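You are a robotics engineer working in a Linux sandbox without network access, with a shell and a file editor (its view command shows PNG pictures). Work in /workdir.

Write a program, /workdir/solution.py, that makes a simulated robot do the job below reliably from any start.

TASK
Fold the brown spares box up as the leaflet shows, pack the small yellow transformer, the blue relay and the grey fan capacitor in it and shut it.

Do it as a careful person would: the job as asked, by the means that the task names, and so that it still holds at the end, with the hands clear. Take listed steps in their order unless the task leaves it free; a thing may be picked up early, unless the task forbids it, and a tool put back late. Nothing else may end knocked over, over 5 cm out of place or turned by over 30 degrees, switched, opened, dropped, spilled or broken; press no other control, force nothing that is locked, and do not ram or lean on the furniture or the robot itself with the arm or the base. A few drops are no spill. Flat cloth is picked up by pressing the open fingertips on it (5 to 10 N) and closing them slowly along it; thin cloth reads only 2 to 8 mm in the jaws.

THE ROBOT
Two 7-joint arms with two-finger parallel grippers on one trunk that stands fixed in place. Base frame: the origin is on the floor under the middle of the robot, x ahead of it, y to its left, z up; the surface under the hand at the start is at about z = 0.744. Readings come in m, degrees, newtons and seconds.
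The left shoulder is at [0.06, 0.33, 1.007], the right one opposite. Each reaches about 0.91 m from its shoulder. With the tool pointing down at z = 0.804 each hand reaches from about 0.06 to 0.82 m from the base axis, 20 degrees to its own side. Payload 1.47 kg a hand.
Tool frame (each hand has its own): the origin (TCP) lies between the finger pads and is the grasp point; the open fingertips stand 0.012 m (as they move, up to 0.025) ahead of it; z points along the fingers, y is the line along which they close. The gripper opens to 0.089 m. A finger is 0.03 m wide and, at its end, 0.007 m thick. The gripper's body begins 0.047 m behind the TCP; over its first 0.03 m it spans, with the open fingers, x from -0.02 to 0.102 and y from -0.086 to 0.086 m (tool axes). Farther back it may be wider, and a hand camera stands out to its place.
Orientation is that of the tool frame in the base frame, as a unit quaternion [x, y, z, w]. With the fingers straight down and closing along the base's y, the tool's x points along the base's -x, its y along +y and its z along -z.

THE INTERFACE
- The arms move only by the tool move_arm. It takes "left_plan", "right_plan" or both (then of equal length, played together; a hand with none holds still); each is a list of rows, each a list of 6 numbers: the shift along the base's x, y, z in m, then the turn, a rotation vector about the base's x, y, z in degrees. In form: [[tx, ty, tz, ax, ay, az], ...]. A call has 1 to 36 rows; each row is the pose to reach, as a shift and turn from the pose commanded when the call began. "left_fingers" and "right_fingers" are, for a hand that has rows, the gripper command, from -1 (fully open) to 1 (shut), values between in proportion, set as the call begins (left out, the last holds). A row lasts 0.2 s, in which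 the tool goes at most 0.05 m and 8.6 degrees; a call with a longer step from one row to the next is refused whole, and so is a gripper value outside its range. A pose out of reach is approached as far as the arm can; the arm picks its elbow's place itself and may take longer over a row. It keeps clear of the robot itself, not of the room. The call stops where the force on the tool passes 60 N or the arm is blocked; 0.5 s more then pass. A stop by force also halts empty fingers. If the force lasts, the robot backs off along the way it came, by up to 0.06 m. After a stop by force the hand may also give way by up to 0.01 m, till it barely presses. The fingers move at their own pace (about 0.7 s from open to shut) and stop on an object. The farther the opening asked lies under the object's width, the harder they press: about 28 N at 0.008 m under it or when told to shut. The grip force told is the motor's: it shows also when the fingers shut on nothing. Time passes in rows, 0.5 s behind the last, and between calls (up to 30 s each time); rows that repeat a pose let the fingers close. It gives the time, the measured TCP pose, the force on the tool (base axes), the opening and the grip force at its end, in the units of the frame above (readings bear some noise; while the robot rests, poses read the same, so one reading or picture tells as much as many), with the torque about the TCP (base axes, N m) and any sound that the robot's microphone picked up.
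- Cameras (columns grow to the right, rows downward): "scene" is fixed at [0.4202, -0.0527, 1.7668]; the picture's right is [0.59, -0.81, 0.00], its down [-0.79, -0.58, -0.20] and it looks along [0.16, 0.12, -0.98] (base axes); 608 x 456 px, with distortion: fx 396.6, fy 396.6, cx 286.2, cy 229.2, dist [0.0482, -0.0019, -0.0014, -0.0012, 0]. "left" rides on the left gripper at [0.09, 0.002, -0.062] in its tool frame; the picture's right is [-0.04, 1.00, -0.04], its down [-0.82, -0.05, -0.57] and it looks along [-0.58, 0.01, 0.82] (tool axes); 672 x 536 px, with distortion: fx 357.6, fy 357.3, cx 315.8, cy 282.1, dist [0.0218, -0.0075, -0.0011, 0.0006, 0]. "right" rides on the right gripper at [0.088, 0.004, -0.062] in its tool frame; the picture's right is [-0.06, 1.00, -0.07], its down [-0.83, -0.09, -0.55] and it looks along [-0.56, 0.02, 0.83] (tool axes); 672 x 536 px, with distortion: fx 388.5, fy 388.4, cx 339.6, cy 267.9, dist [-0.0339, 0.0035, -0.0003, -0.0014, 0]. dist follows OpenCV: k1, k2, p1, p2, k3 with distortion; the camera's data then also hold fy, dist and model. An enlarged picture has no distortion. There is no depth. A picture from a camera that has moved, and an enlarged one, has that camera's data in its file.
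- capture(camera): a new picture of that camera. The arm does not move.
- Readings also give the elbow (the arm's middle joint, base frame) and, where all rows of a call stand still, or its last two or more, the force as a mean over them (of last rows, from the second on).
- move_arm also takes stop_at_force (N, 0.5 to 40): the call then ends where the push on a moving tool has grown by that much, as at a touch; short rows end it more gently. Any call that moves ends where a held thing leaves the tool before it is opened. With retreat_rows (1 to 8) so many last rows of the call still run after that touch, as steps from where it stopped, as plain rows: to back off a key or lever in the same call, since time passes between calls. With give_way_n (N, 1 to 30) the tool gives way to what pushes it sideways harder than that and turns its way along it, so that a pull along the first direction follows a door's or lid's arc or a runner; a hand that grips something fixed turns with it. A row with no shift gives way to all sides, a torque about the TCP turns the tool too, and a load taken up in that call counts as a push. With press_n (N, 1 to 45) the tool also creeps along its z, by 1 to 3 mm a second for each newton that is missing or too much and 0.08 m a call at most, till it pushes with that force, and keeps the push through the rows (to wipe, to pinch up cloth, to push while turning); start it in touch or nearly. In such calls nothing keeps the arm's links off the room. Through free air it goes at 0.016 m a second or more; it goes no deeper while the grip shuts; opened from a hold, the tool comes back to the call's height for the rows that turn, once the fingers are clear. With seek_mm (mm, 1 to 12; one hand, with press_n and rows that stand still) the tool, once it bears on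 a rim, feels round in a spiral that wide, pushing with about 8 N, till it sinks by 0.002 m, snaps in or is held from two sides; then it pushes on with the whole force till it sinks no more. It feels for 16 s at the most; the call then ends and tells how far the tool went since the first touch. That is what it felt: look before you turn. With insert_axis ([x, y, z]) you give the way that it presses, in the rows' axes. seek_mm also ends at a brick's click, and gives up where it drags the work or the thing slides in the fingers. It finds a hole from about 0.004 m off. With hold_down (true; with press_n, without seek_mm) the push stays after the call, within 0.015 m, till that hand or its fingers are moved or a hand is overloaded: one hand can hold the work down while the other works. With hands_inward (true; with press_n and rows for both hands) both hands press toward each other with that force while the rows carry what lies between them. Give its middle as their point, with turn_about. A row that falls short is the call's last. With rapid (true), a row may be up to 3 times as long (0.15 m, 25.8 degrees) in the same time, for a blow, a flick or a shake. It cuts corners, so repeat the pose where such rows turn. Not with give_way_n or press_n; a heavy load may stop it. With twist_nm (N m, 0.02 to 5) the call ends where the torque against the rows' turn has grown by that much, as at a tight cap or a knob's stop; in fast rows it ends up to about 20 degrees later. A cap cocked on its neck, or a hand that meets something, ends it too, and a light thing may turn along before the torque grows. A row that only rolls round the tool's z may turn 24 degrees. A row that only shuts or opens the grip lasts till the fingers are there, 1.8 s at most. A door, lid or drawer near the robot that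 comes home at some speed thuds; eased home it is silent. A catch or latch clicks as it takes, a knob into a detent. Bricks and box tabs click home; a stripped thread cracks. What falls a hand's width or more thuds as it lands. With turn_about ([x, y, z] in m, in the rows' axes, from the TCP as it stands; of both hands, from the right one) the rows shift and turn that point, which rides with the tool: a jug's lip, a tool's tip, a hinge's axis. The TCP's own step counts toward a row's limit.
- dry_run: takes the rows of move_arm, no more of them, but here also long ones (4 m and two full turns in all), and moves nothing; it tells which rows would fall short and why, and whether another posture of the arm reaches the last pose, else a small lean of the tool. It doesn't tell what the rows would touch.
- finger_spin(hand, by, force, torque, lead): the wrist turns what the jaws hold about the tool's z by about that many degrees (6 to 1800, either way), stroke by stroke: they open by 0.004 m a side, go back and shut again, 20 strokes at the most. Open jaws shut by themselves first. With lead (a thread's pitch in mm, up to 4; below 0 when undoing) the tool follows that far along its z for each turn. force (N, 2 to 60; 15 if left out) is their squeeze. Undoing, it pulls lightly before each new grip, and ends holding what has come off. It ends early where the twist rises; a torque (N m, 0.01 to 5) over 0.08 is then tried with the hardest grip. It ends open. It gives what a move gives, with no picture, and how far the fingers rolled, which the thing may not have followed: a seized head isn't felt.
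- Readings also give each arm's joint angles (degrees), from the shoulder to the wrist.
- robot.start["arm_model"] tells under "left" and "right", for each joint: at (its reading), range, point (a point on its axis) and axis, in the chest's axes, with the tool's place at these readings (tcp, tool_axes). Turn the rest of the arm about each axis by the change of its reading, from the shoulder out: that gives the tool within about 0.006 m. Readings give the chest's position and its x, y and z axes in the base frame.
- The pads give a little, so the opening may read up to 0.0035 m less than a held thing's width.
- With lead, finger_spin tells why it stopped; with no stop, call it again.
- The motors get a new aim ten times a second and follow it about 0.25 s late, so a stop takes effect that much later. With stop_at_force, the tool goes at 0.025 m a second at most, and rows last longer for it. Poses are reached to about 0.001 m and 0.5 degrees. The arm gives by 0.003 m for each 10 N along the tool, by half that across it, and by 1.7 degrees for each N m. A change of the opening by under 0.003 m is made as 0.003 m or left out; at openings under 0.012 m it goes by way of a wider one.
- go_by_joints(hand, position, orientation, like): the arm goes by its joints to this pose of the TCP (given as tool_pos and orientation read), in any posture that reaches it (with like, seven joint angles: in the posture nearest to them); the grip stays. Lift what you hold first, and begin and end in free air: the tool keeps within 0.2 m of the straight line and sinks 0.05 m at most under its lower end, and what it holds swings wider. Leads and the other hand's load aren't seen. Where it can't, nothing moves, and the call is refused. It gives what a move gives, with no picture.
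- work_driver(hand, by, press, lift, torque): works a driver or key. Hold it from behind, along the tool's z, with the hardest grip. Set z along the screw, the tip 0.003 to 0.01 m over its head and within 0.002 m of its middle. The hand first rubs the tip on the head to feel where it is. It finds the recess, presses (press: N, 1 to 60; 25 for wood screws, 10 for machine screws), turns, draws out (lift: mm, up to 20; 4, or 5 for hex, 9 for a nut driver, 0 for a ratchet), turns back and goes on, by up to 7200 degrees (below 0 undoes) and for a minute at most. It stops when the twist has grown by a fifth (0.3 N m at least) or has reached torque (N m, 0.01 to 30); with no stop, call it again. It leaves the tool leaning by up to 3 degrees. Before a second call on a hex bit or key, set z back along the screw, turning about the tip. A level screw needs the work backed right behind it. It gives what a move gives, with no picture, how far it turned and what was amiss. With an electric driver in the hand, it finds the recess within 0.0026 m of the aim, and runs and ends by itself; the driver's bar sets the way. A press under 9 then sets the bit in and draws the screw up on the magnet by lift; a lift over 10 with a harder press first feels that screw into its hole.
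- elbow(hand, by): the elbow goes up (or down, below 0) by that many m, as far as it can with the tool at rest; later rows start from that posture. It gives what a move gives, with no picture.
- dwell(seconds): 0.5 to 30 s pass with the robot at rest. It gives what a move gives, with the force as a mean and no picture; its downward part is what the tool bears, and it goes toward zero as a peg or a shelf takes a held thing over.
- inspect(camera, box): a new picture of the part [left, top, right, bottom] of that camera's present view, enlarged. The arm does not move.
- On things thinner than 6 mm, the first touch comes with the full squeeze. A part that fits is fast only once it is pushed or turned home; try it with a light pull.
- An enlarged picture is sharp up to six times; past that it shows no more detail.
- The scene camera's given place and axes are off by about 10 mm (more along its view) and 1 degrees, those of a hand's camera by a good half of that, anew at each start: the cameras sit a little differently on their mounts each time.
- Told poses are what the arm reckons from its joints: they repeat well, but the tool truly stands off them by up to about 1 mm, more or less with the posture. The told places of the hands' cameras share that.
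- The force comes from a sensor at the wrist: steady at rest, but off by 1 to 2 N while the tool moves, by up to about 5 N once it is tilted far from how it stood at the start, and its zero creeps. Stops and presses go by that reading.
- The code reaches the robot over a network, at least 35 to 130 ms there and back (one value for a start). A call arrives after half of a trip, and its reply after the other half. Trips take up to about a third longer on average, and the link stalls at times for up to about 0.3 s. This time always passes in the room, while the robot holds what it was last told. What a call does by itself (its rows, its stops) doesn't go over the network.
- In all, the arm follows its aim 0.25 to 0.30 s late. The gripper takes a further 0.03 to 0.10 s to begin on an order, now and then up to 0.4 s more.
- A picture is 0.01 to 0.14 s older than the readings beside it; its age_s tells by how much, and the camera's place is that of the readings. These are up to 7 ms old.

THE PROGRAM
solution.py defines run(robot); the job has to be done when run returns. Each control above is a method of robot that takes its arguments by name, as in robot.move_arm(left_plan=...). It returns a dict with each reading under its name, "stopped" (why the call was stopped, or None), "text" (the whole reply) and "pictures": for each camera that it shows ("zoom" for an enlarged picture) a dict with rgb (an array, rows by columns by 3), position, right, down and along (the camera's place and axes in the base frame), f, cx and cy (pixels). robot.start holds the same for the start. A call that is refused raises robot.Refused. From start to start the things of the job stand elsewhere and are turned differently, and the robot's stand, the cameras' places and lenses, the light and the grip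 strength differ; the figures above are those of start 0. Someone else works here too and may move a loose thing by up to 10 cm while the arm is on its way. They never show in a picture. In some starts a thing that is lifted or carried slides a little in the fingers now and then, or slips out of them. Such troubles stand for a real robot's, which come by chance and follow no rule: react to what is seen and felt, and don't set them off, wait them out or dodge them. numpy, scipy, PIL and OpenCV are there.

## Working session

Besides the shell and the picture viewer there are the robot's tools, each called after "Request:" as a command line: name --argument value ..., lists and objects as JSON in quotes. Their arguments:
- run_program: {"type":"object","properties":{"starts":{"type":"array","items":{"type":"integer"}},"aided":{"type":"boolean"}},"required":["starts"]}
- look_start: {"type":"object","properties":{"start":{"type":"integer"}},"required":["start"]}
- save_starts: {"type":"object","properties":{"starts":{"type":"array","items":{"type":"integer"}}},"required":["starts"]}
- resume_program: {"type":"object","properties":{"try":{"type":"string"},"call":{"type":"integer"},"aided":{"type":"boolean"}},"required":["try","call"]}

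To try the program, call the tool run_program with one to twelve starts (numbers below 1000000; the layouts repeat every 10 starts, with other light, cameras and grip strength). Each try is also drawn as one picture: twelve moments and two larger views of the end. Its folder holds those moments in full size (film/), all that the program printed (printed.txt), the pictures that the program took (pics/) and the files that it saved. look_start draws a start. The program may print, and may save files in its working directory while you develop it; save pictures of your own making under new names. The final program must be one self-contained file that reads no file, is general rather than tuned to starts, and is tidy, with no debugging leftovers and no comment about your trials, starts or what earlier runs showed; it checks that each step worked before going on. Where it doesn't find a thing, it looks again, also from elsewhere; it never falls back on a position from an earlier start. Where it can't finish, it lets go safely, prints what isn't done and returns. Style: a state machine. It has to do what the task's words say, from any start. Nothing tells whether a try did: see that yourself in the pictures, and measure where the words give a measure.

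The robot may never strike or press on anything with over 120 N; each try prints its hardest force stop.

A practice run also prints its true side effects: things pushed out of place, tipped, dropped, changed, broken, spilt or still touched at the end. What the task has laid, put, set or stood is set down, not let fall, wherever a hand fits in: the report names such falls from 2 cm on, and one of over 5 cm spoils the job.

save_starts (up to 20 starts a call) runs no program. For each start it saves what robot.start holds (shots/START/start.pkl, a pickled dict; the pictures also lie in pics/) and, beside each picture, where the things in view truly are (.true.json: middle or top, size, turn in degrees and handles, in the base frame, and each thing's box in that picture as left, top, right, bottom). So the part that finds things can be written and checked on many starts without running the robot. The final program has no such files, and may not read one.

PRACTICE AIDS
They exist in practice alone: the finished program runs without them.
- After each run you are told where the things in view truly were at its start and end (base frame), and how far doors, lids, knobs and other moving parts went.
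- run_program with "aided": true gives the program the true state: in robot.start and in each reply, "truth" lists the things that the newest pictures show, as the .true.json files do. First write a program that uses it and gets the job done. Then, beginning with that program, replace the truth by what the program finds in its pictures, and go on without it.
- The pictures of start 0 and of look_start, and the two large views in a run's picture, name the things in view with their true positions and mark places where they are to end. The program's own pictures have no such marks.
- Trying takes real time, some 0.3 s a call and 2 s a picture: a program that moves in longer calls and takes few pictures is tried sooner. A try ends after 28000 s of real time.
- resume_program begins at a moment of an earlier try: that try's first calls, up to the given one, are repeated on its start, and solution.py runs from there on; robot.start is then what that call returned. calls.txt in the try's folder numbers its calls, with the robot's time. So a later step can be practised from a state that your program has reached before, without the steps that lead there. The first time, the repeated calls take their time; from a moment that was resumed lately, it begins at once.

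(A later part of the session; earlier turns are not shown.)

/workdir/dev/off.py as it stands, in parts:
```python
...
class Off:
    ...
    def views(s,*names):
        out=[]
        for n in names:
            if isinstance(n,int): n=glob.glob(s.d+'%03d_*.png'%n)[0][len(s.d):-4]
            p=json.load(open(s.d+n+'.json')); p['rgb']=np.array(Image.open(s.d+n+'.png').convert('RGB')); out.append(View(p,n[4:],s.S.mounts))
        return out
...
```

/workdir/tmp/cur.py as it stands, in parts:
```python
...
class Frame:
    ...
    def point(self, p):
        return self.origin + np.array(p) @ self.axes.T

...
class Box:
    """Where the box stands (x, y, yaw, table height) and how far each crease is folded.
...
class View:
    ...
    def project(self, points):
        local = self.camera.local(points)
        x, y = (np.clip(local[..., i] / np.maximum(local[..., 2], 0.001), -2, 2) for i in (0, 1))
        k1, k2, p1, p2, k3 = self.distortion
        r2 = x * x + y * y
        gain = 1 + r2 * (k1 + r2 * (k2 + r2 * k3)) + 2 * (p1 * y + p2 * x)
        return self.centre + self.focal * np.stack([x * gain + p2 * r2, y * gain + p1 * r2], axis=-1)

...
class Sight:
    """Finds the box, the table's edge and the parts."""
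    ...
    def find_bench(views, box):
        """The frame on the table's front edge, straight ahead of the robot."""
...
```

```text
truly, parts that move: brown spares box left side turns from 90 (shut) to 0 (open) degrees: 0 at the start, 0 to 158.8 on the way, 90 at the end; brown spares box left back ear turns from 90 (shut) to 0 (open) degrees: 0 at the start, -71.8 to 158.1 on the way, 89.4 at the end; brown spares box left front ear turns from 90 (shut) to 0 (open) degrees: -0 at the start, -71.8 to 154.7 on the way, 89.6 at the end; brown spares box left lid wing turns from 90 (shut) to 0 (open) degrees: 0 at the start, 0 to 167.5 on the way, 97.3 at the end; brown spares box back wall turns from 90 (shut) to 0 (open) degrees: -0 at the start, -1.1 to 90.6 on the way, 87.4 at the end; brown spares box front wall turns from 90 (shut) to 0 (open) degrees: -0 at the start, -1.4 to 90.6 on the way, 89.4 at the end; brown spares box lid turns from 90 (shut) to 0 (open) degrees: 0 at the start, -0.2 to 93.2 on the way, 93.2 at the end; brown spares box wall top turns from 90 (shut) to 0 (open) degrees: -0 at the start, -0 to 97.7 on the way, 84.2 at the end

start 77896: the program ran to its end; ended at 963 s after 474 calls; force stops 0; side effects: none; picture: runs/078_start77896/film.png
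truly, at the start (base frame, m): brown spares box middle [0.575, 0.323, 0.733], turned 13.0 degrees; small yellow transformer middle [0.492, 0.037, 0.743], turned 130.0 degrees; brown spares box inside top [0.574, 0.324, 0.735], turned 13.0 degrees; blue relay middle [0.709, -0.012, 0.742], turned -70.0 degrees; grey fan capacitor middle [0.503, 0.106, 0.741], turned -33.0 degrees; brown spares box left front ear middle [0.489, 0.198, 0.733], turned to -0.0 degrees (shut 90.0, open 0.0); brown spares box left side middle [0.467, 0.298, 0.733], turned to 0.0 degrees (shut 90.0, open 0.0); brown spares box inner wall middle [0.609, 0.171, 0.733], turned to 0.0 degrees (shut 90.0, open 0.0); brown spares box left back ear middle [0.445, 0.396, 0.733], turned to 0.0 degrees (shut 90.0, open 0.0); brown spares box wall top middle [0.603, 0.198, 0.733], turned to -0.0 degrees (shut 90.0, open 0.0); brown spares box front wall middle [0.597, 0.224, 0.733], turned to -0.0 degrees (shut 90.0, open 0.0); brown spares box left lid wing middle [0.433, 0.495, 0.733], turned to 0.0 degrees (shut 90.0, open 0.0); brown spares box back wall middle [0.553, 0.421, 0.733], turned to -0.0 degrees (shut 90.0, open 0.0); brown spares box lid middle [0.532, 0.514, 0.733], turned to 0.0 degrees (shut 90.0, open 0.0); brown spares box right front ear middle [0.705, 0.247, 0.733], turned to -0.0 degrees (shut 90.0, open 0.0)
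truly, at the end (base frame, m): brown spares box inside top [0.528, 0.023, 0.735], turned 0.0 degrees; brown spares box wall top middle [0.529, -0.052, 0.782], turned to 82.4 degrees (shut 90.0, open 0.0); brown spares box lid flap middle [0.529, -0.044, 0.76], turned to 86.5 degrees (shut 90.0, open 0.0); brown spares box front wall middle [0.529, -0.056, 0.757], turned to 89.5 degrees (shut 90.0, open 0.0); brown spares box inner wall middle [0.529, -0.048, 0.758], turned to 96.7 degrees (shut 90.0, open 0.0); brown spares box lid middle [0.528, 0.028, 0.78], turned to 93.1 degrees (shut 90.0, open 0.0); brown spares box left lid wing middle [0.448, 0.025, 0.762], turned to 94.6 degrees (shut 90.0, open 0.0); brown spares box left side middle [0.442, 0.021, 0.757], turned to 90.1 degrees (shut 90.0, open 0.0); brown spares box back wall middle [0.528, 0.099, 0.757], turned to 87.4 degrees (shut 90.0, open 0.0); brown spares box right lid wing middle [0.609, 0.026, 0.762], turned to 94.9 degrees (shut 90.0, open 0.0); brown spares box right side middle [0.614, 0.022, 0.757], turned to 91.4 degrees (shut 90.0, open 0.0); leaflet middle [0.862, 0.333, 0.864], turned -85.0 degrees
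truly, parts that move: brown spares box left front ear turns from 90 (shut) to 0 (open) degrees: -0 at the start, -72.7 to 154.4 on the way, 89.6 at the end; brown spares box left side turns from 90 (shut) to 0 (open) degrees: 0 at the start, 0 to 159.2 on the way, 90.1 at the end; brown spares box inner wall turns from 90 (shut) to 0 (open) degrees: 0 at the start, 0 to 109 on the way, 96.7 at the end; brown spares box left back ear turns from 90 (shut) to 0 (open) degrees: 0 at the start, -72.9 to 159.5 on the way, 89.4 at the end; brown spares box wall top turns from 90 (shut) to 0 (open) degrees: -0 at the start, -0.1 to 98.6 on the way, 82.4 at the end; brown spares box front wall turns from 90 (shut) to 0 (open) degrees: -0 at the start, -1.7 to 90.6 on the way, 89.5 at the end; brown spares box left lid wing turns from 90 (shut) to 0 (open) degrees: 0 at the start, 0 to 163 on the way, 94.6 at the end; brown spares box back wall turns from 90 (shut) to 0 (open) degrees: -0 at the start, -1.2 to 90.6 on the way, 87.4 at the end

start 88907: the program ran to its end; ended at 977 s after 486 calls; force stops 0; side effects: none; picture: runs/078_start88907/film.png
truly, at the start (base frame, m): brown spares box middle [0.643, 0.256, 0.75], turned -4.0 degrees; small yellow transformer middle [0.53, 0.068, 0.761], turned 124.0 degrees; brown spares box inside top [0.643, 0.258, 0.752], turned -4.0 degrees; blue relay middle [0.659, 0.057, 0.759], turned -10.0 degrees; grey fan capacitor middle [0.687, -0.109, 0.758], turned 80.0 degrees; brown spares box left side middle [0.532, 0.264, 0.75], turned to 0.0 degrees (shut 90.0, open 0.0); brown spares box left front ear middle [0.525, 0.162, 0.75], turned to -0.0 degrees (shut 90.0, open 0.0); brown spares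 box left back ear middle [0.54, 0.364, 0.75], turned to 0.0 degrees (shut 90.0, open 0.0); brown spares box front wall middle [0.635, 0.156, 0.75], turned to -0.0 degrees (shut 90.0, open 0.0); brown spares box wall top middle [0.633, 0.129, 0.75], turned to -0.0 degrees (shut 90.0, open 0.0); brown spares box inner wall middle [0.632, 0.102, 0.75], turned to 0.0 degrees (shut 90.0, open 0.0); brown spares box back wall middle [0.65, 0.357, 0.75], turned to -0.0 degrees (shut 90.0, open 0.0); brown spares box left lid wing middle [0.557, 0.462, 0.75], turned to 0.0 degrees (shut 90.0, open 0.0); brown spares box lid middle [0.657, 0.452, 0.75], turned to 0.0 degrees (shut 90.0, open 0.0); brown spares box right side middle [0.753, 0.248, 0.75], turned to 0.0 degrees (shut 90.0, open 0.0); brown spares box right front ear middle [0.746, 0.146, 0.75], turned to -0.0 degrees (shut 90.0, open 0.0)
truly, at the end (base frame, m): brown spares box middle [0.54, 0.017, 0.75], turned 0.0 degrees; brown spares box inside top [0.54, 0.018, 0.752], turned 0.0 degrees; brown spares box wall top middle [0.54, -0.057, 0.799], turned to 85.0 degrees (shut 90.0, open 0.0); brown spares box lid flap middle [0.54, -0.049, 0.779], turned to 87.2 degrees (shut 90.0, open 0.0); brown spares box front wall middle [0.54, -0.06, 0.774], turned to 89.4 degrees (shut 90.0, open 0.0); brown spares box inner wall middle [0.54, -0.053, 0.775], turned to 94.1 degrees (shut 90.0, open 0.0); brown spares box lid middle [0.54, 0.024, 0.799], turned to 92.4 degrees (shut 90.0, open 0.0); brown spares box left lid wing middle [0.46, 0.021, 0.78], turned to 95.8 degrees (shut 90.0, open 0.0); brown spares box left side middle [0.454, 0.017, 0.774], turned to 90.0 degrees (shut 90.0, open 0.0); brown spares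 box back wall middle [0.541, 0.094, 0.774], turned to 87.4 degrees (shut 90.0, open 0.0); brown spares box right lid wing middle [0.621, 0.02, 0.78], turned to 95.4 degrees (shut 90.0, open 0.0); brown spares box right side middle [0.626, 0.016, 0.774], turned to 91.4 degrees (shut 90.0, open 0.0)
truly, parts that move: brown spares box left side turns from 90 (shut) to 0 (open) degrees: 0 at the start, 0 to 159.7 on the way, 90 at the end; brown spares box left front ear turns from 90 (shut) to 0 (open) degrees: -0 at the start, -72.7 to 153.7 on the way, 89.6 at the end; brown spares box left back ear turns from 90 (shut) to 0 (open) degrees: 0 at the start, -74.6 to 157.2 on the way, 89.4 at the end; brown spares box front wall turns from 90 (shut) to 0 (open) degrees: -0 at the start, -1.9 to 90.6 on the way, 89.4 at the end; brown spares box wall top turns from 90 (shut) to 0 (open) degrees: -0 at the start, -0.5 to 98.4 on the way, 85 at the end; brown spares box inner wall turns from 90 (shut) to 0 (open) degrees: 0 at the start, -0.3 to 109.1 on the way, 94.1 at the end; brown spares box back wall turns from 90 (shut) to 0 (open) degrees: -0 at the start, -1.2 to 90.5 on the way, 87.4 at the end; brown spares box left lid wing turns from 90 (shut) to 0 (open) degrees: 0 at the start, 0 to 164.3 on the way, 95.8 at the end

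start 99018: the program ran to its end; ended at 946 s after 470 calls; force stops 0; side effects: none; picture: runs/078_start99018/film.png
truly, at the start (base frame, m): brown spares box middle [0.573, 0.196, 0.742], turned -33.0 degrees; small yellow transformer middle [0.647, -0.034, 0.752], turned 178.0 degrees; brown spares box inside top [0.574, 0.198, 0.744], turned -33.0 degrees; blue relay middle [0.542, -0.064, 0.752], turned -163.0 degrees; grey fan capacitor middle [0.559, -0.249, 0.75], turned 83.0 degrees; brown spares box left front ear middle [0.425, 0.169, 0.742], turned to -0.0 degrees (shut 90.0, open 0.0); brown spares box left side middle [0.48, 0.256, 0.742], turned to 0.0 degrees (shut 90.0, open 0.0); brown spares box front wall middle [0.519, 0.111, 0.742], turned to -0.0 degrees (shut 90.0, open 0.0); brown spares box wall top middle [0.504, 0.088, 0.742], turned to -0.0 degrees (shut 90.0, open 0.0); brown spares box inner wall middle [0.49, 0.065, 0.742], turned to 0.0 degrees (shut 90.0, open 0.0); brown spares box left back ear middle [0.534, 0.34, 0.742], turned to 0.0 degrees (shut 90.0, open 0.0); brown spares box back wall middle [0.628, 0.281, 0.742], turned to -0.0 degrees (shut 90.0, open 0.0); brown spares box right front ear middle [0.611, 0.05, 0.742], turned to -0.0 degrees (shut 90.0, open 0.0); brown spares box right side middle [0.667, 0.136, 0.742], turned to 0.0 degrees (shut 90.0, open 0.0); brown spares box left lid wing middle [0.596, 0.418, 0.742], turned to 0.0 degrees (shut 90.0, open 0.0); brown spares box right back ear middle [0.72, 0.221, 0.742], turned to 0.0 degrees (shut 90.0, open 0.0)
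truly, at the end (base frame, m): brown spares box middle [0.527, 0.004, 0.742], turned -1.0 degrees; brown spares box inside top [0.527, 0.006, 0.744], turned -1.0 degrees; brown spares box wall top middle [0.525, -0.07, 0.791], turned to 84.5 degrees (shut 90.0, open 0.0); brown spares box lid flap middle [0.526, -0.061, 0.769], turned to 86.3 degrees (shut 90.0, open 0.0); brown spares box front wall middle [0.525, -0.073, 0.767], turned to 89.4 degrees (shut 90.0, open 0.0); brown spares box inner wall middle [0.526, -0.066, 0.767], turned to 94.6 degrees (shut 90.0, open 0.0); brown spares box lid middle [0.527, 0.011, 0.789], turned to 93.3 degrees (shut 90.0, open 0.0); brown spares box left lid wing middle [0.447, 0.01, 0.771], turned to 96.7 degrees (shut 90.0, open 0.0); brown spares box left side middle [0.44, 0.006, 0.767], turned to 90.2 degrees (shut 90.0, open 0.0); brown spares box back wall middle [0.528, 0.082, 0.767], turned to 87.5 degrees (shut 90.0, open 0.0); brown spares box right lid wing middle [0.607, 0.007, 0.771], turned to 95.4 degrees (shut 90.0, open 0.0); brown spares box right side middle [0.613, 0.002, 0.767], turned to 91.5 degrees (shut 90.0, open 0.0)
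truly, parts that move: brown spares box left front ear turns from 90 (shut) to 0 (open) degrees: -0 at the start, -73 to 153.3 on the way, 89.6 at the end; brown spares box left side turns from 90 (shut) to 0 (open) degrees: 0 at the start, 0 to 159.7 on the way, 90.2 at the end; brown spares box front wall turns from 90 (shut) to 0 (open) degrees: -0 at the start, -1.5 to 90.5 on the way, 89.4 at the end; brown spares box wall top turns from 90 (shut) to 0 (open) degrees: -0 at the start, -0 to 97.7 on the way, 84.5 at the end; brown spares box inner wall turns from 90 (shut) to 0 (open) degrees: 0 at the start, 0 to 110.3 on the way, 94.6 at the end; brown spares box left back ear turns from 90 (shut) to 0 (open) degrees: 0 at the start, -74.6 to 156.8 on the way, 89.4 at the end; brown spares box back wall turns from 90 (shut) to 0 (open) degrees: -0 at the start, -1.1 to 90.6 on the way, 87.5 at the end; brown spares box right front ear turns from 90 (shut) to 0 (open) degrees: -0 at the start, -72.6 to 154.8 on the way, 89.6 at the end

start 10129: the program ran to its end; ended at 753 s after 526 calls; force stops 0; side effects: spare capacitor on the floor; spare capacitor was dropped, not set down; picture: runs/078_start10129/film.png
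truly, at the start (base frame, m): brown spares box middle [0.629, 0.14, 0.744], turned -2.0 degrees; small yellow transformer middle [0.785, 0.085, 0.753], turned 30.0 degrees; brown spares box inside top [0.629, 0.141, 0.745], turned -2.0 degrees; blue relay middle [0.76, -0.1, 0.753], turned 154.0 degrees; grey fan capacitor middle [0.653, -0.187, 0.752], turned -82.0 degrees; brown spares box left back ear middle [0.522, 0.244, 0.744], turned to 0.0 degrees (shut 90.0, open 0.0); brown spares box back wall middle [0.632, 0.24, 0.744], turned to -0.0 degrees (shut 90.0, open 0.0); brown spares box left lid wing middle [0.536, 0.343, 0.744], turned to 0.0 degrees (shut 90.0, open 0.0); brown spares box lid middle [0.636, 0.336, 0.744], turned to 0.0 degrees (shut 90.0, open 0.0); brown spares box left side middle [0.518, 0.144, 0.744], turned to -0.0 degrees (shut 90.0, open 0.0); brown spares box right back ear middle [0.743, 0.236, 0.744], turned to 0.0 degrees (shut 90.0, open 0.0); brown spares box lid flap middle [0.639, 0.427, 0.744], turned to 0.0 degrees (shut 90.0, open 0.0); brown spares box right lid wing middle [0.736, 0.335, 0.744], turned to 0.0 degrees (shut 90.0, open 0.0); brown spares box right side middle [0.739, 0.136, 0.744], turned to 0.0 degrees (shut 90.0, open 0.0); brown spares box left front ear middle [0.514, 0.041, 0.744], turned to -0.0 degrees (shut 90.0, open 0.0); brown spares box front wall middle [0.625, 0.039, 0.744], turned to -0.0 degrees (shut 90.0, open 0.0)
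truly, at the end (base frame, m): brown spares box middle [0.629, 0.14, 0.744], turned -2.0 degrees; small yellow transformer middle [0.785, 0.085, 0.753], turned 30.0 degrees; brown spares box inside top [0.629, 0.141, 0.745], turned -2.0 degrees; blue relay middle [0.76, -0.1, 0.753], turned 154.0 degrees; grey fan capacitor middle [0.316, -0.524, 0.012], turned 75.0 degrees; brown spares box left lid wing middle [0.536, 0.342, 0.744], turned to 0.0 degrees (shut 90.0, open 0.0); brown spares box lid flap middle [0.639, 0.427, 0.744], turned to 0.0 degrees (shut 90.0, open 0.0); brown spares box front wall middle [0.625, 0.039, 0.744], turned to 0.0 degrees (shut 90.0, open 0.0); brown spares box lid middle [0.636, 0.336, 0.744], turned to 0.0 degrees (shut 90.0, open 0.0); brown spares box left side middle [0.518, 0.144, 0.744], turned to 0.0 degrees (shut 90.0, open 0.0); brown spares box wall top middle [0.624, 0.012, 0.744], turned to -0.0 degrees (shut 90.0, open 0.0); brown spares box left front ear middle [0.515, 0.041, 0.744], turned to 0.0 degrees (shut 90.0, open 0.0); brown spares box left back ear middle [0.522, 0.244, 0.744], turned to 0.0 degrees (shut 90.0, open 0.0); brown spares box inner wall middle [0.623, -0.015, 0.744], turned to -0.0 degrees (shut 90.0, open 0.0); brown spares box back wall middle [0.633, 0.24, 0.744], turned to -0.0 degrees (shut 90.0, open 0.0); brown spares box right side middle [0.74, 0.136, 0.744], turned to 0.0 degrees (shut 90.0, open 0.0)
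truly, parts that move: brown spares box left back ear turns from 90 (shut) to 0 (open) degrees: 0 at the start, 0 to 0 on the way, 0 at the end; brown spares box back wall turns from 90 (shut) to 0 (open) degrees: -0 at the start, -0 to -0 on the way, -0 at the end; brown spares box left lid wing turns from 90 (shut) to 0 (open) degrees: 0 at the start, 0 to 0 on the way, 0 at the end; brown spares box lid turns from 90 (shut) to 0 (open) degrees: 0 at the start, 0 to 0 on the way, 0 at the end; brown spares box left side turns from 90 (shut) to 0 (open) degrees: -0 at the start, -0 to -0 on the way, 0 at the end; brown spares box right back ear turns from 90 (shut) to 0 (open) degrees: 0 at the start, 0 to 0 on the way, 0 at the end; brown spares box lid flap turns from 90 (shut) to 0 (open) degrees: 0 at the start, 0 to 0 on the way, 0 at the end; brown spares box right lid wing turns from 90 (shut) to 0 (open) degrees: 0 at the start, 0 to 0 on the way, 0 at the end
While trying to set the parts aside: the part did not come to rest
While trying to set the parts aside: the capacitor is not to be seen
While trying to set the parts aside: the capacitor is not to be seen
While trying to set the parts aside: the capacitor is not to be seen
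While trying to set the parts aside: the capacitor is not to be seen
While trying to set the parts aside: the capacitor is not to be seen
While trying to set the parts aside: the capacitor is not to be seen
While trying to set the parts aside: the capacitor is not to be seen
While trying to set the parts aside: the capacitor is not to be seen
While trying to set the parts aside: the capacitor is not to be seen
While trying to set the parts aside: the capacitor is not to be seen
While trying to set the parts aside: the capacitor is not to be seen
While trying to set the parts aside: the capacitor is not to be seen
While trying to set the parts aside: the capacitor is not to be seen
Not done: set the parts aside; fold the sides up; fold the ears in; raise the front wall; roll the inner wall over and lock its tabs; raise the back wall; fold the lid's wings in; fold the lid's flap in; pack the parts; shut the lid
```

```bash
cd /workdir; ls runs/078_start10129 runs/078_start10129/pics | head -40; head -45 runs/078_start10129/calls.txt | cut -c1-200; cat dev/off.py; grep -n "def find_bench" -A45 dev/c_sight.py
```

```text
runs/078_start10129:
calls.txt
film
film.png
pics
printed.txt
solution.py

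runs/078_start10129/pics:
000_left.json
000_left.png
000_right.json
000_right.png
000_scene.json
000_scene.png
001_left.json
001_left.png
002_right.json
002_right.png
008_left.json
008_left.png
009_right.json
009_right.png
012_left.json
012_left.png
013_right.json
013_right.png
022_right.json
022_right.png
024_right.json
024_right.png
027_right.json
027_right.png
029_right.json
029_right.png
032_right.json
032_right.png
034_right.json
034_right.png
037_right.json
1 0.1 s capture
2 0.3 s capture
3 5.9 s move_arm
4 7.9 s move_arm
5 11.2 s go_by_joints
6 11.3 s capture
7 11.4 s capture
8 20.5 s move_arm
9 20.6 s capture
10 20.8 s capture
11 24.0 s move_arm
12 27.3 s move_arm
13 28.4 s move_arm
14 29.6 s move_arm
15 32.9 s move_arm
16 35.1 s move_arm
17 35.2 s capture
18 36.7 s move_arm
19 36.8 s capture
20 39.7 s move_arm
21 39.8 s capture
22 41.5 s move_arm
23 41.6 s capture
24 44.8 s move_arm
25 44.8 s capture
26 46.3 s move_arm
27 46.4 s capture
28 50.1 s move_arm
29 50.2 s capture
30 51.7 s move_arm
31 51.8 s capture
32 55.6 s move_arm
33 55.6 s capture
34 57.2 s move_arm
35 57.3 s capture
36 62.0 s move_arm
37 62.1 s capture
38 64.4 s move_arm
39 64.4 s capture
40 68.6 s move_arm
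41 71.4 s move_arm
42 73.2 s move_arm
43 74.2 s move_arm
44 79.8 s move_arm
45 83.2 s move_arm
"""offline sight on a clean run's pictures"""
import sys,json,glob,time; sys.path.insert(0,'/workdir/tmp')
from cur import *
from PIL import Image
class Off:
    def __init__(s,run,table):
        s.d='/workdir/runs/%s/pics/'%run; s.S=Sight(None)
        n=[f[len(s.d):-4] for f in sorted(glob.glob(s.d+'*.png'))][3:9]; V=s.views(*n)
        b=s.S.locate(Box((0.6,0.18,0),0.744),V[2:4],ANYWHERE); b=s.S.calibrate(V,b); s.box=s.S.calibrate(V,Box(b.place,table))
    def views(s,*names):
        out=[]
        for n in names:
            if isinstance(n,int): n=glob.glob(s.d+'%03d_*.png'%n)[0][len(s.d):-4]
            p=json.load(open(s.d+n+'.json')); p['rgb']=np.array(Image.open(s.d+n+'.png').convert('RGB')); out.append(View(p,n[4:],s.S.mounts))
        return out
TRAY={**{n:90 for n in TRAY_CREASES},'inner':179}
def show(b,names): return b and (np.round(b.place*(1000,1000,1),1).tolist(),{n:round(float(b.angle[n])) for n in names})
262:    def find_bench(views, box):
263-        """The frame on the table's front edge, straight ahead of the robot."""
264-        line = grid((0, 0.1, box.table), (0, 0.5, 0), (1, 0.005, 1))
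265-
266-        def score(lines, blur):
267-            places = np.insert(lines, 1, 0, axis=1)
268-            points, tangents = placed(places, line), placed(places, 0 * line + (0, 1, 0), False)
269-            beside_blank = (np.abs(box.frame.local(points)[..., :2] - (0, 0.063)) > (0.14, 0.25)).any(axis=-1)
270-            return sum(view.support(points, tangents * beside_blank[..., None], blur) for view in views)
271-
272-        step = 0.005, 1
273-        (x, yaw), support = search(score, grid((0.45, 0), (0.13, 12), step), step, (3, 1.5, 0.7))
274-        if support < 40:
275-            raise Trouble("the table's edge is not to be seen")
276-        return Frame((x, 0, box.table), turn("z", yaw))
277-
278-    def find_part(self, name, views, bench):
279-        """Fits a level rectangle, the part's top, to the edges round every spot of its colour."""
280-        usual, least, most = self.LOOKS[name]
281-        side = grid((0.5, 0, 1), (0, 0.4, 0), (1, 0.133, 1))
282-        rim = np.vstack([side @ turn("z", a).T for a in (0, 90, 180, 270)])
283-        tangents = np.repeat([turn("z", a)[:, 1] for a in (0, 90, 180, 270)], len(side), axis=0)
284-
285-        def score(guesses, blur):
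286-            places, sizes = guesses[:, :3], guesses[:, 3:]
287-            edges = placed(places, rim * sizes[:, None] + bench.origin * UP), placed(places, tangents, False)
288-            found = np.mean([view.match(*view.trace(*edges)[:2], blur) for view in views], axis=0)
289-            sides = found.reshape(len(guesses), 4, -1).mean(axis=2)
290-            return sides.mean(axis=1) + sides.min(axis=1) - (((sizes - size) / 0.013) ** 2).sum(axis=1)
291-
292-        part, to_beat = None, 0.55
293-        for face, handicap in enumerate((0, 0.12, 0.12)):
294-            size = np.roll(usual, face)
295-            spots = bench.point(grid((0.21, -0.07, size[2]), (0.21, 0.55, 0), (0.005, 0.005, 1)))
296-            for view in views:
297-                colour = read(view.colour, view.project(spots))
298-                spots = spots[((least < colour) & (colour < most)).all(axis=1)]
299-            if len(spots):
300-                guesses = np.array([(x, y, yaw, *size) for x, y, _ in spots for yaw in range(0, 180, 15)])
301-                best, quality = search(score, guesses, (0.004, 0.004, 12, 0.005, 0.005, 0.004), (3, 2, 1.4, 1, 0.7, 0.7))
302-                if quality - handicap > to_beat:
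303-                    to_beat = quality - handicap
304-                    part = Part(Frame((*best[:2], bench.origin[2]), turn("z", best[2])), best[3:])
305-        return part
```

View /workdir/runs/078_start10129/film.png

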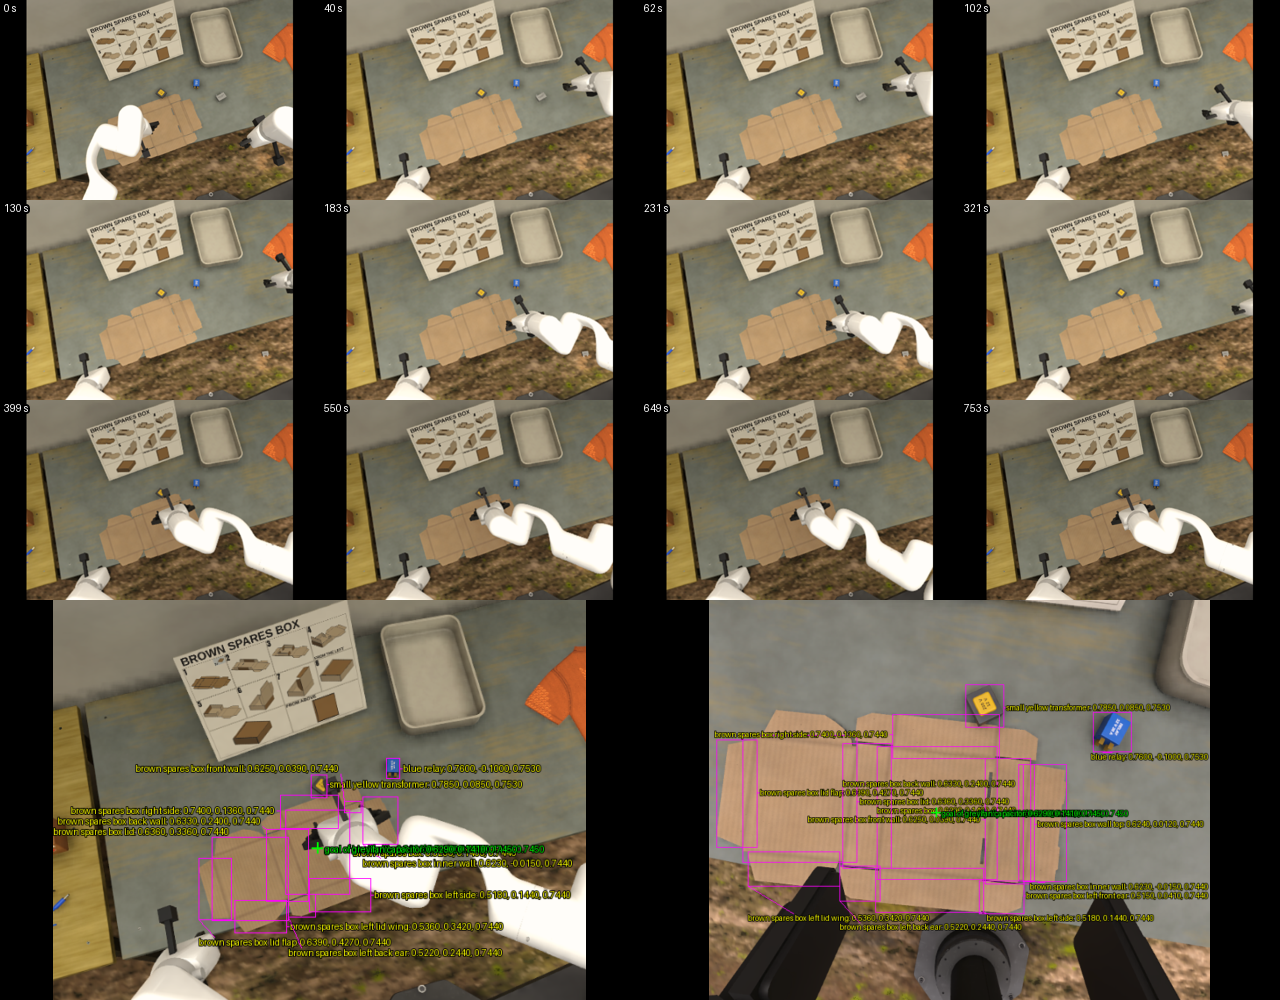

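```bash
cd /workdir && cp tmp/final_v3.py tmp/cur.py && sed -n 1,262p dev/c_sight.py
```

```text
# ---------------------------------------------------------------- seeing

class View:
    """A hand camera's picture. Its edges are kept as a field of doubled gradient directions."""

    CONTRASTS = np.float32([[0.33, 1.0, -0.8], [0.33, 0.0, 1.6], [0.33, -1.0, -0.8]])

    def __init__(self, picture, hand, mounts):
        self.hand, self.mounts = hand, mounts
        self.told = Frame(picture["position"], np.c_[picture["right"], picture["down"], picture["along"]])
        self.focal = np.array([picture["f"], picture.get("fy", picture["f"])])
        self.centre = np.array([picture["cx"], picture["cy"]])
        self.distortion = picture.get("dist", np.zeros(5))
        rgb = cv2.GaussianBlur(np.float32(picture["rgb"]), (0, 0), 0.7)
        colour = np.log(rgb / np.median(rgb) + 0.1) @ self.CONTRASTS  # light, warm, green
        self.colour = cv2.GaussianBlur(colour, (0, 0), 5)
        gx, gy = (cv2.Sobel(colour, cv2.CV_32F, *order, scale=1 / 8) for order in ((1, 0), (0, 1)))
        xx, yy, xy = ((a * b).sum(axis=2) for a, b in ((gx, gx), (gy, gy), (gx, gy)))
        energy = 2.75 * cv2.GaussianBlur(xx + yy, (0, 0), 2) + 0.03 ** 2
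        black = cv2.erode(np.uint8(rgb.max(axis=2) < 0.33 * np.median(rgb)), np.ones((15, 15)))
        clear = 1 - np.float32(cv2.dilate(black, np.ones((25, 25))))
        self._fields = {0: np.dstack([(xx - yy) / energy * clear, 2 * xy / energy * clear, clear])}

    @property
    def camera(self):
        mount = self.mounts[self.hand]
        return self.told.child(mount[:3], cv2.Rodrigues(np.radians(mount[3:]))[0])

    def project(self, points):
        local = self.camera.local(points)
        x, y = (np.clip(local[..., i] / np.maximum(local[..., 2], 0.001), -2, 2) for i in (0, 1))
        k1, k2, p1, p2, k3 = self.distortion
        r2 = x * x + y * y
        gain = 1 + r2 * (k1 + r2 * (k2 + r2 * k3)) + 2 * (p1 * y + p2 * x)
        return self.centre + self.focal * np.stack([x * gain + p2 * r2, y * gain + p1 * r2], axis=-1)

    def trace(self, points, tangents):
        """Pixels of points on edges, the edges' normals there and their pixels per mm."""
        pixels = self.project(points)
        along = self.project(points + 0.001 * tangents) - pixels
        scale = np.linalg.norm(along, axis=-1) + 1e-9
        return pixels, along[..., ::-1] * (1, -1) / scale[..., None], scale

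    def match(self, pixels, normals, blur=0, doubt=0.0):
        """About 1 where the picture has such an edge, -doubt where it has none, 0 where it is hidden."""
        if blur not in self._fields:
            self._fields[blur] = cv2.GaussianBlur(self._fields[0], (0, 0), blur)
            self._fields[blur][..., :2] *= np.hypot(1, blur)
        field = read(self._fields[blur], pixels)
        nx, ny = normals[..., 0], normals[..., 1]
        return field[..., 0] * (nx * nx - ny * ny) + field[..., 1] * 2 * nx * ny - doubt * field[..., 2]

    def support(self, points, tangents, blur=0, doubt=0.0):
        """How well each row of edge points lies on the picture's edges."""
        pixels, normals, scale = self.trace(points, tangents)
        return (self.match(pixels, normals, blur, doubt) * np.minimum(scale, 1)).sum(axis=-1)


def read(image, pixels):
    grid = np.float32(pixels).reshape(-1, *pixels.shape[-2:]) if pixels.size else np.zeros((1, 1, 2), "f")
    return np.resize(cv2.remap(image, grid, None, cv2.INTER_LINEAR), (*pixels.shape[:-1], 3))


def placed(places, points, moving=True):
    """Points, given in a thing's own axes, at each of many places (x, y, yaw)."""
    c, s = np.cos(np.radians(places[:, 2:3])), np.sin(np.radians(places[:, 2:3]))
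    x, y, z = np.moveaxis(points, -1, 0)
    return np.stack([c * x - s * y + moving * places[:, :1], s * x + c * y + moving * places[:, 1:2], z + 0 * c], -1)


def search(score, guesses, step, blurs):
    """Narrows guesses, about `step` apart, down to the one that scores best on ever sharper edges."""
    dice = np.random.default_rng(0)
    for blur in blurs:
        scores = np.concatenate([score(part, blur) for part in np.array_split(guesses, len(guesses) // 500 + 1)])
        best = guesses[np.argsort(-scores)[:30]]
        jitter = dice.normal(size=(600, len(step))) * step * 0.45 * blur / blurs[0]
        guesses = np.vstack([best, np.resize(best, jitter.shape) + jitter])
    return best[0], scores.max()


def grid(centre, reach, step):
    axes = [c + s * np.arange(-round(r / s), round(r / s) + 1) for c, r, s in zip(centre, reach, step)]
    return np.stack(np.meshgrid(*axes, indexing="ij"), axis=-1).reshape(-1, len(axes))


class Rim(NamedTuple):
    """Points round a panel with their outward normals, and the panel's bounding lines."""
    points: np.ndarray
    outward: np.ndarray
    tangents: np.ndarray
    creased: np.ndarray
    lines: np.ndarray


def panel_rim(name):
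    outline = PANELS[name].outline
    points, outward, lines = [], [], []
    for a, b in zip(outline, np.roll(outline, -1, axis=0)):
        normal = (b - a)[::-1] * (1, -1) / np.linalg.norm(b - a)
        normal *= np.sign(normal @ (a - outline.mean(axis=0)))
        lines.append((*normal, normal @ a))
        count = round(np.linalg.norm(b - a) / 0.004)
        points += [(*(a + (b - a) * (i + 0.5) / count), 0) for i in range(count)]
        outward += [(*normal, 0)] * count
    points, outward = np.array(points), np.array(outward)
    own = np.ones(len(points), bool)
    for child in PANELS.values():
        if child.parent == name:
            own &= np.abs(Frame(child.crease, child.heading).local(points)[:, 1]) > 0.001
    points, outward = points[own], outward[own]
    return Rim(points, outward, np.cross(UP, outward), np.abs(points[:, 1]) < 1e-6, np.array(lines))


RIMS = {name: panel_rim(name) for name in PANELS}


def box_edges(box, eye):
    """The points of the box's outlines and folds that show from `eye`: panel -> (points, tangents)."""
    edges = {}
    for name, rim in RIMS.items():
        fold = box.fold(name)
        face, parent_face = (np.sign(box.panel(n).local(eye)[2]) for n in (name, PANELS[name].parent or name))
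        cut_shows = ((box.panel(name).local(eye) - rim.points) * rim.outward).sum(axis=1) > 0
        offset = np.where(cut_shows, -face, face)[:, None] * UP
        offset[rim.creased] = turn("x", -fold / 2)[:, 2] * (face if face == parent_face else -np.sign(fold))
        keep = ~rim.creased | (abs(fold) > 35)
        edges[name] = (rim.points + offset * CARD / 2)[keep], rim.tangents[keep]
    points, _ = in_room(box, edges)
    shows = np.ones(len(points), bool)
    for name, rim in RIMS.items():
        start, end = box.panel(name).local(points), box.panel(name).local(eye)
        share = start[:, 2:] / (start[:, 2:] - end[2])
        hit = (start + share * (end - start))[:, :2]
        inside = (hit @ rim.lines[:, :2].T < rim.lines[:, 2]).all(axis=1)
        shows &= ~(inside & (share[:, 0] > 0) & (share[:, 0] < 1))
    ends = np.cumsum([len(p) for p, _ in edges.values()])
    return {name: (p[keep], t[keep]) for (name, (p, t)), keep in zip(edges.items(), np.split(shows, ends))}


def in_room(box, edges):
    return (np.vstack([box.panel(name).point(points) for name, (points, _) in edges.items()]),
            np.vstack([tangents @ box.panel(name).axes.T for name, (_, tangents) in edges.items()]))


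NEARBY, ANYWHERE = (0.11, 0.11, 32), (0.18, 0.25, 180)  # how far the box is looked for: x, y, yaw


class Sight:
    """Finds the box, the table's edge and the parts."""

    DOUBT = 0.25
    # The usual size of each part's body, and the least and the most (light, warm, green) of its top.
    LOOKS = {"capacitor": ((0.028, 0.047, 0.020), (0.05, -0.2, -0.2), (1.2, 0.28, 0.22)),
             "relay": ((0.035, 0.028, 0.021), (-1, -3, -0.5), (1.2, -0.25, 0.5)),
             "transformer": ((0.041, 0.0355, 0.019), (-1, 0.45, 0.2), (1.2, 3, 2))}

    def __init__(self, robot):
        self.robot = robot
        self.mounts = {hand: np.zeros(6) for hand in HANDS}  # corrections of the told cameras: m, degrees

    def shoot(self, hand):
        return View(self.robot.capture(camera=hand)["pictures"][hand], hand, self.mounts)

    @staticmethod
    def outline(box, view):
        return in_room(box, box_edges(box, view.camera.origin))

    def score(self, box, views, blur):
        return sum(view.support(*self.outline(box, view), blur, self.DOUBT) for view in views)

    def agreement(self, box, views):
        """The share of the box's edges that the pictures bear out."""
        found = np.concatenate([view.match(*view.trace(*self.outline(box, view))[:2], 1, self.DOUBT) for view in views])
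        return np.sum(found > 0) / max(np.count_nonzero(found), 100)

    def locate(self, box, views, reach):
        """Looks for the box, folded as it is, within `reach` (x, y, yaw) of its place."""
        outlines = [self.outline(box, view) for view in views]
        outlines = [(box.frame.local(p) + box.table * UP, t @ box.frame.axes) for p, t in outlines]

        def score(places, blur):
            return sum(view.support(placed(places, p[::3]), placed(places, t[::3], False), blur)
                       for view, (p, t) in zip(views, outlines))

        step = 0.011, 0.011, 4
        return box.at(search(score, grid(box.place, reach, step), step, (6, 3, 1.5))[0])

    def fit(self, box, views, creases, spans, cameras=False):
        """Pulls the box's edges onto the picture's, which are looked for `spans` pixels around."""
        def unpack(x):
            self.mounts.update(left=x[4:10], right=x[10:16])
            return Box(x[:3], x[3], {**box.angle, **dict(zip(creases, x[16:]))})

        first = np.r_[box.place, box.table, self.mounts["left"], self.mounts["right"], [box.angle[c] for c in creases]]
        leeway = np.r_[0.02, 0.02, 10, 0, np.tile(np.repeat([0.006, 0.7], 3), 2) * cameras, [2] * len(creases)]
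        knobs = np.diag(leeway)[leeway > 0]
        change = np.zeros(len(knobs))
        for span in spans:
            now = unpack(first + change @ knobs)
            marks = []
            for view in views:
                edges = box_edges(now, view.camera.origin)
                pixels, normals, scale = view.trace(*in_room(now, edges))
                steps = np.linspace(-span, span, 41)
                across = pixels[:, None] + steps[:, None] * normals[:, None]
                strength = sum(view.match(across + side * normals[:, None, ::-1] * (1, -1), normals[:, None])
                               for side in (-3, -1.5, 0, 1.5, 3)) / 5
                strength *= 1 - 0.6 * (steps / span) ** 2
                weight = np.clip(strength.max(axis=1) - 0.15, 0, 1) * np.minimum(scale, 1)
                marks.append((view, edges, pixels + steps[strength.argmax(axis=1), None] * normals, normals, weight))

            def misses(change):
                trial = unpack(first + change @ knobs)
                return np.concatenate([((view.project(in_room(trial, edges)[0]) - found) * normals).sum(axis=1)
                                       for view, edges, found, normals, _ in marks])

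            miss = misses(change)
            slope = np.array([misses(change + nudge) - miss for nudge in 0.01 * np.eye(len(knobs))]).T / 0.01
            step = np.zeros(len(knobs))
            for _ in range(4):
                weight = np.concatenate([mark[-1] for mark in marks]) / (1 + (3 * (miss + slope @ step) / span) ** 2) / span
                step = -np.linalg.solve(slope.T * weight @ slope + np.eye(len(knobs)), slope.T * weight @ miss + change)
            change += step
        return unpack(first + change @ knobs)

    def calibrate(self, views, box):
        """Corrects the cameras' mounts, so that all views of the flat blank agree."""
        self.mounts.update({hand: np.zeros(6) for hand in HANDS})
        box = self.fit(box, views, (), (14, 12, 9, 6, 4, 3, 2), cameras=True)
        if self.agreement(box, views) < 0.6:
            raise Trouble("the blank is not to be seen")
        return box

    def measure(self, box, views, creases):
        """Finds the creases' angles, one after the other. In doubt, they are as expected."""
        for name in creases:
            def merit(angle):
                return self.score(box.bent({name: angle}), views, 1.5) - min(abs(angle - box.angle[name]), 8)

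            lowest, highest = -75 if "ear" in name else 0, 150 if name == "inner" else 114
            box = box.bent({name: max((box.angle[name], *sweep(lowest, highest, 2.5)), key=merit)})
        return self.fit(box, views, creases, (4, 3, 2))

    def track(self, box, views, outcomes=(), reach=NEARBY):
        """The box near its last place, folded as before or about as in one of the outcomes; else None."""
        creases = list(outcomes[0]) if outcomes else []
        found = []
        for outcome in (*outcomes, {}):
            guess = box.bent(outcome)
            places = [guess] + [self.locate(guess, views, r) for r in ((0.03, 0.03, 8), reach)]
            best = max((self.fit(place, views, (), (4, 3)) for place in places), key=lambda b: self.score(b, views, 1))
            best = self.measure(best, views, creases)
            surprise = sum(min(abs(best.angle[name] - guess.angle[name]), 8) for name in creases)
            found.append((self.score(best, views, 1.5) - surprise, best))
        _, best = max(found, key=lambda pair: pair[0])
        return best if self.agreement(best, views) > 0.42 else None

    @staticmethod
    def find_bench(views, box):
```

```bash
cd /workdir && cp tmp/final_v3.py tmp/cur.py && cat > tmp/b1.py <<'E'
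import sys; sys.path.insert(0,'/workdir/dev')
from off import *
o=Off('078_start10129',0.7425)
n=[f[len(o.d):-4] for f in sorted(glob.glob(o.d+'*.png'))][3:9]; V=o.views(*n)
b=Sight.find_bench(V[-4:],o.box); print(n,o.box.place,b.origin,b.yaw)
ims=[]
for name,v in zip(n,V):
    im=cv2.imread(o.d+name+'.png')
    for p in v.project(b.point([(0,y,0) for y in np.arange(-.4,.6,.02)])):
        if np.all(np.abs(p)<2000): cv2.circle(im,tuple(int(a) for a in p),3,(0,0,255),-1)
    ims.append(cv2.resize(im,None,fx=.7,fy=.7))
cv2.imwrite('tmp/b1.png',np.vstack([np.hstack(ims[0::2]),np.hstack(ims[1::2])]))
E
python3 tmp/b1.py
```

```text
['001_left', '002_right', '008_left', '009_right', '012_left', '013_right'] [ 0.62857662  0.14082955 -1.95341345] [0.40649492 0.         0.7425    ] -11.481251975195347
```

View /workdir/tmp/b1.png

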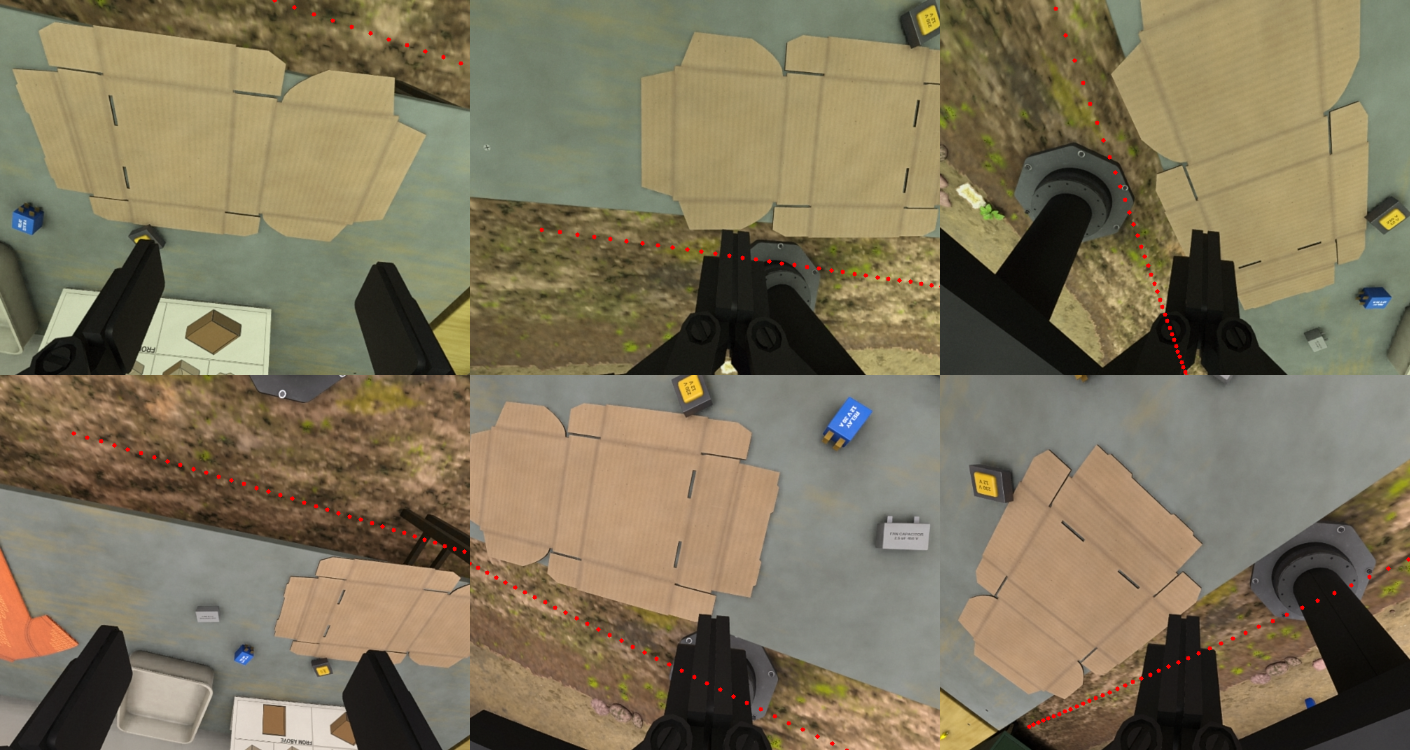

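```bash
cd /workdir; ls shots | tr '\n' ' '; echo; nproc; cat > dev/benchdata.py <<'E'
"""caches the calibrated survey of every run that has its pictures -> tmp/bench/*.pkl"""
import sys,os,pickle; sys.path.insert(0,'/workdir/dev')
from off import *
from multiprocessing import Pool
Z={0:.745,1:.751,2:.737,3:.736,4:.748,5:.751,6:.733,7:.750,8:.742,9:.744}
def names(run): return [os.path.basename(f)[:-4] for f in sorted(glob.glob('/workdir/runs/%s/pics/*.png'%run))][3:9]
def one(run):
    st=int(run.split('start')[1]); out='/workdir/tmp/bench/%d.pkl'%st
    if os.path.exists(out): return
    try:
        o=Off(run,Z[st%10]-0.0015); pickle.dump((run,names(run),o.box.place,o.box.table,o.S.mounts),open(out,'wb'))
    except Exception as e: print(run,'fail',repr(e)[:60])
def load(f):
    run,n,place,table,mounts=pickle.load(open(f,'rb'))
    o=Off.__new__(Off); o.d='/workdir/runs/%s/pics/'%run; o.S=Sight(None); o.S.mounts.update(mounts)
    return o.views(*n),Box(place,table)
if __name__=='__main__':
    cv2.setNumThreads(1); os.makedirs('/workdir/tmp/bench',exist_ok=True); R={}
    for r in sorted(os.listdir('/workdir/runs')):
        if int(r[:3])>=55 and [n[4:] for n in names(r)]==['left','right']*3 and names(r)[0][:3]=='001': R[r.split('start')[1]]=r
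    print(len(R)); Pool(4).map(one,list(R.values()),1)
E
time OMP_NUM_THREADS=1 python3 dev/benchdata.py; ls tmp/bench | wc -l
```

```text
0 1 10 11 12 13 14 15 16 17 18 19 2 3 4 5 6 7 8 9 
2
51
51
real	3m12.337s
user	6m19.630s
sys	0m1.194s
```

```bash
cd /workdir && cat > tmp/b2.py <<'E'
import sys; sys.path.insert(0,'/workdir/dev')
from benchdata import *
F=sorted(glob.glob('tmp/bench/*.pkl'),key=lambda f:(int(f[10:-4])%10,int(f[10:-4])))
ims=[]
for f in F:
    run,n,*_=pickle.load(open(f,'rb'))
    im=cv2.resize(cv2.imread('runs/%s/pics/%s.png'%(run,n[3])),(168,134),interpolation=cv2.INTER_AREA); cv2.putText(im,f[10:-4],(2,14),0,.5,(0,255,255),1); ims.append(im)
while len(ims)%9: ims.append(0*ims[0])
cv2.imwrite('tmp/b2.png',np.vstack([np.hstack(ims[i:i+9]) for i in range(0,len(ims),9)]))
E
python3 tmp/b2.py
```

```text
(no output)
```

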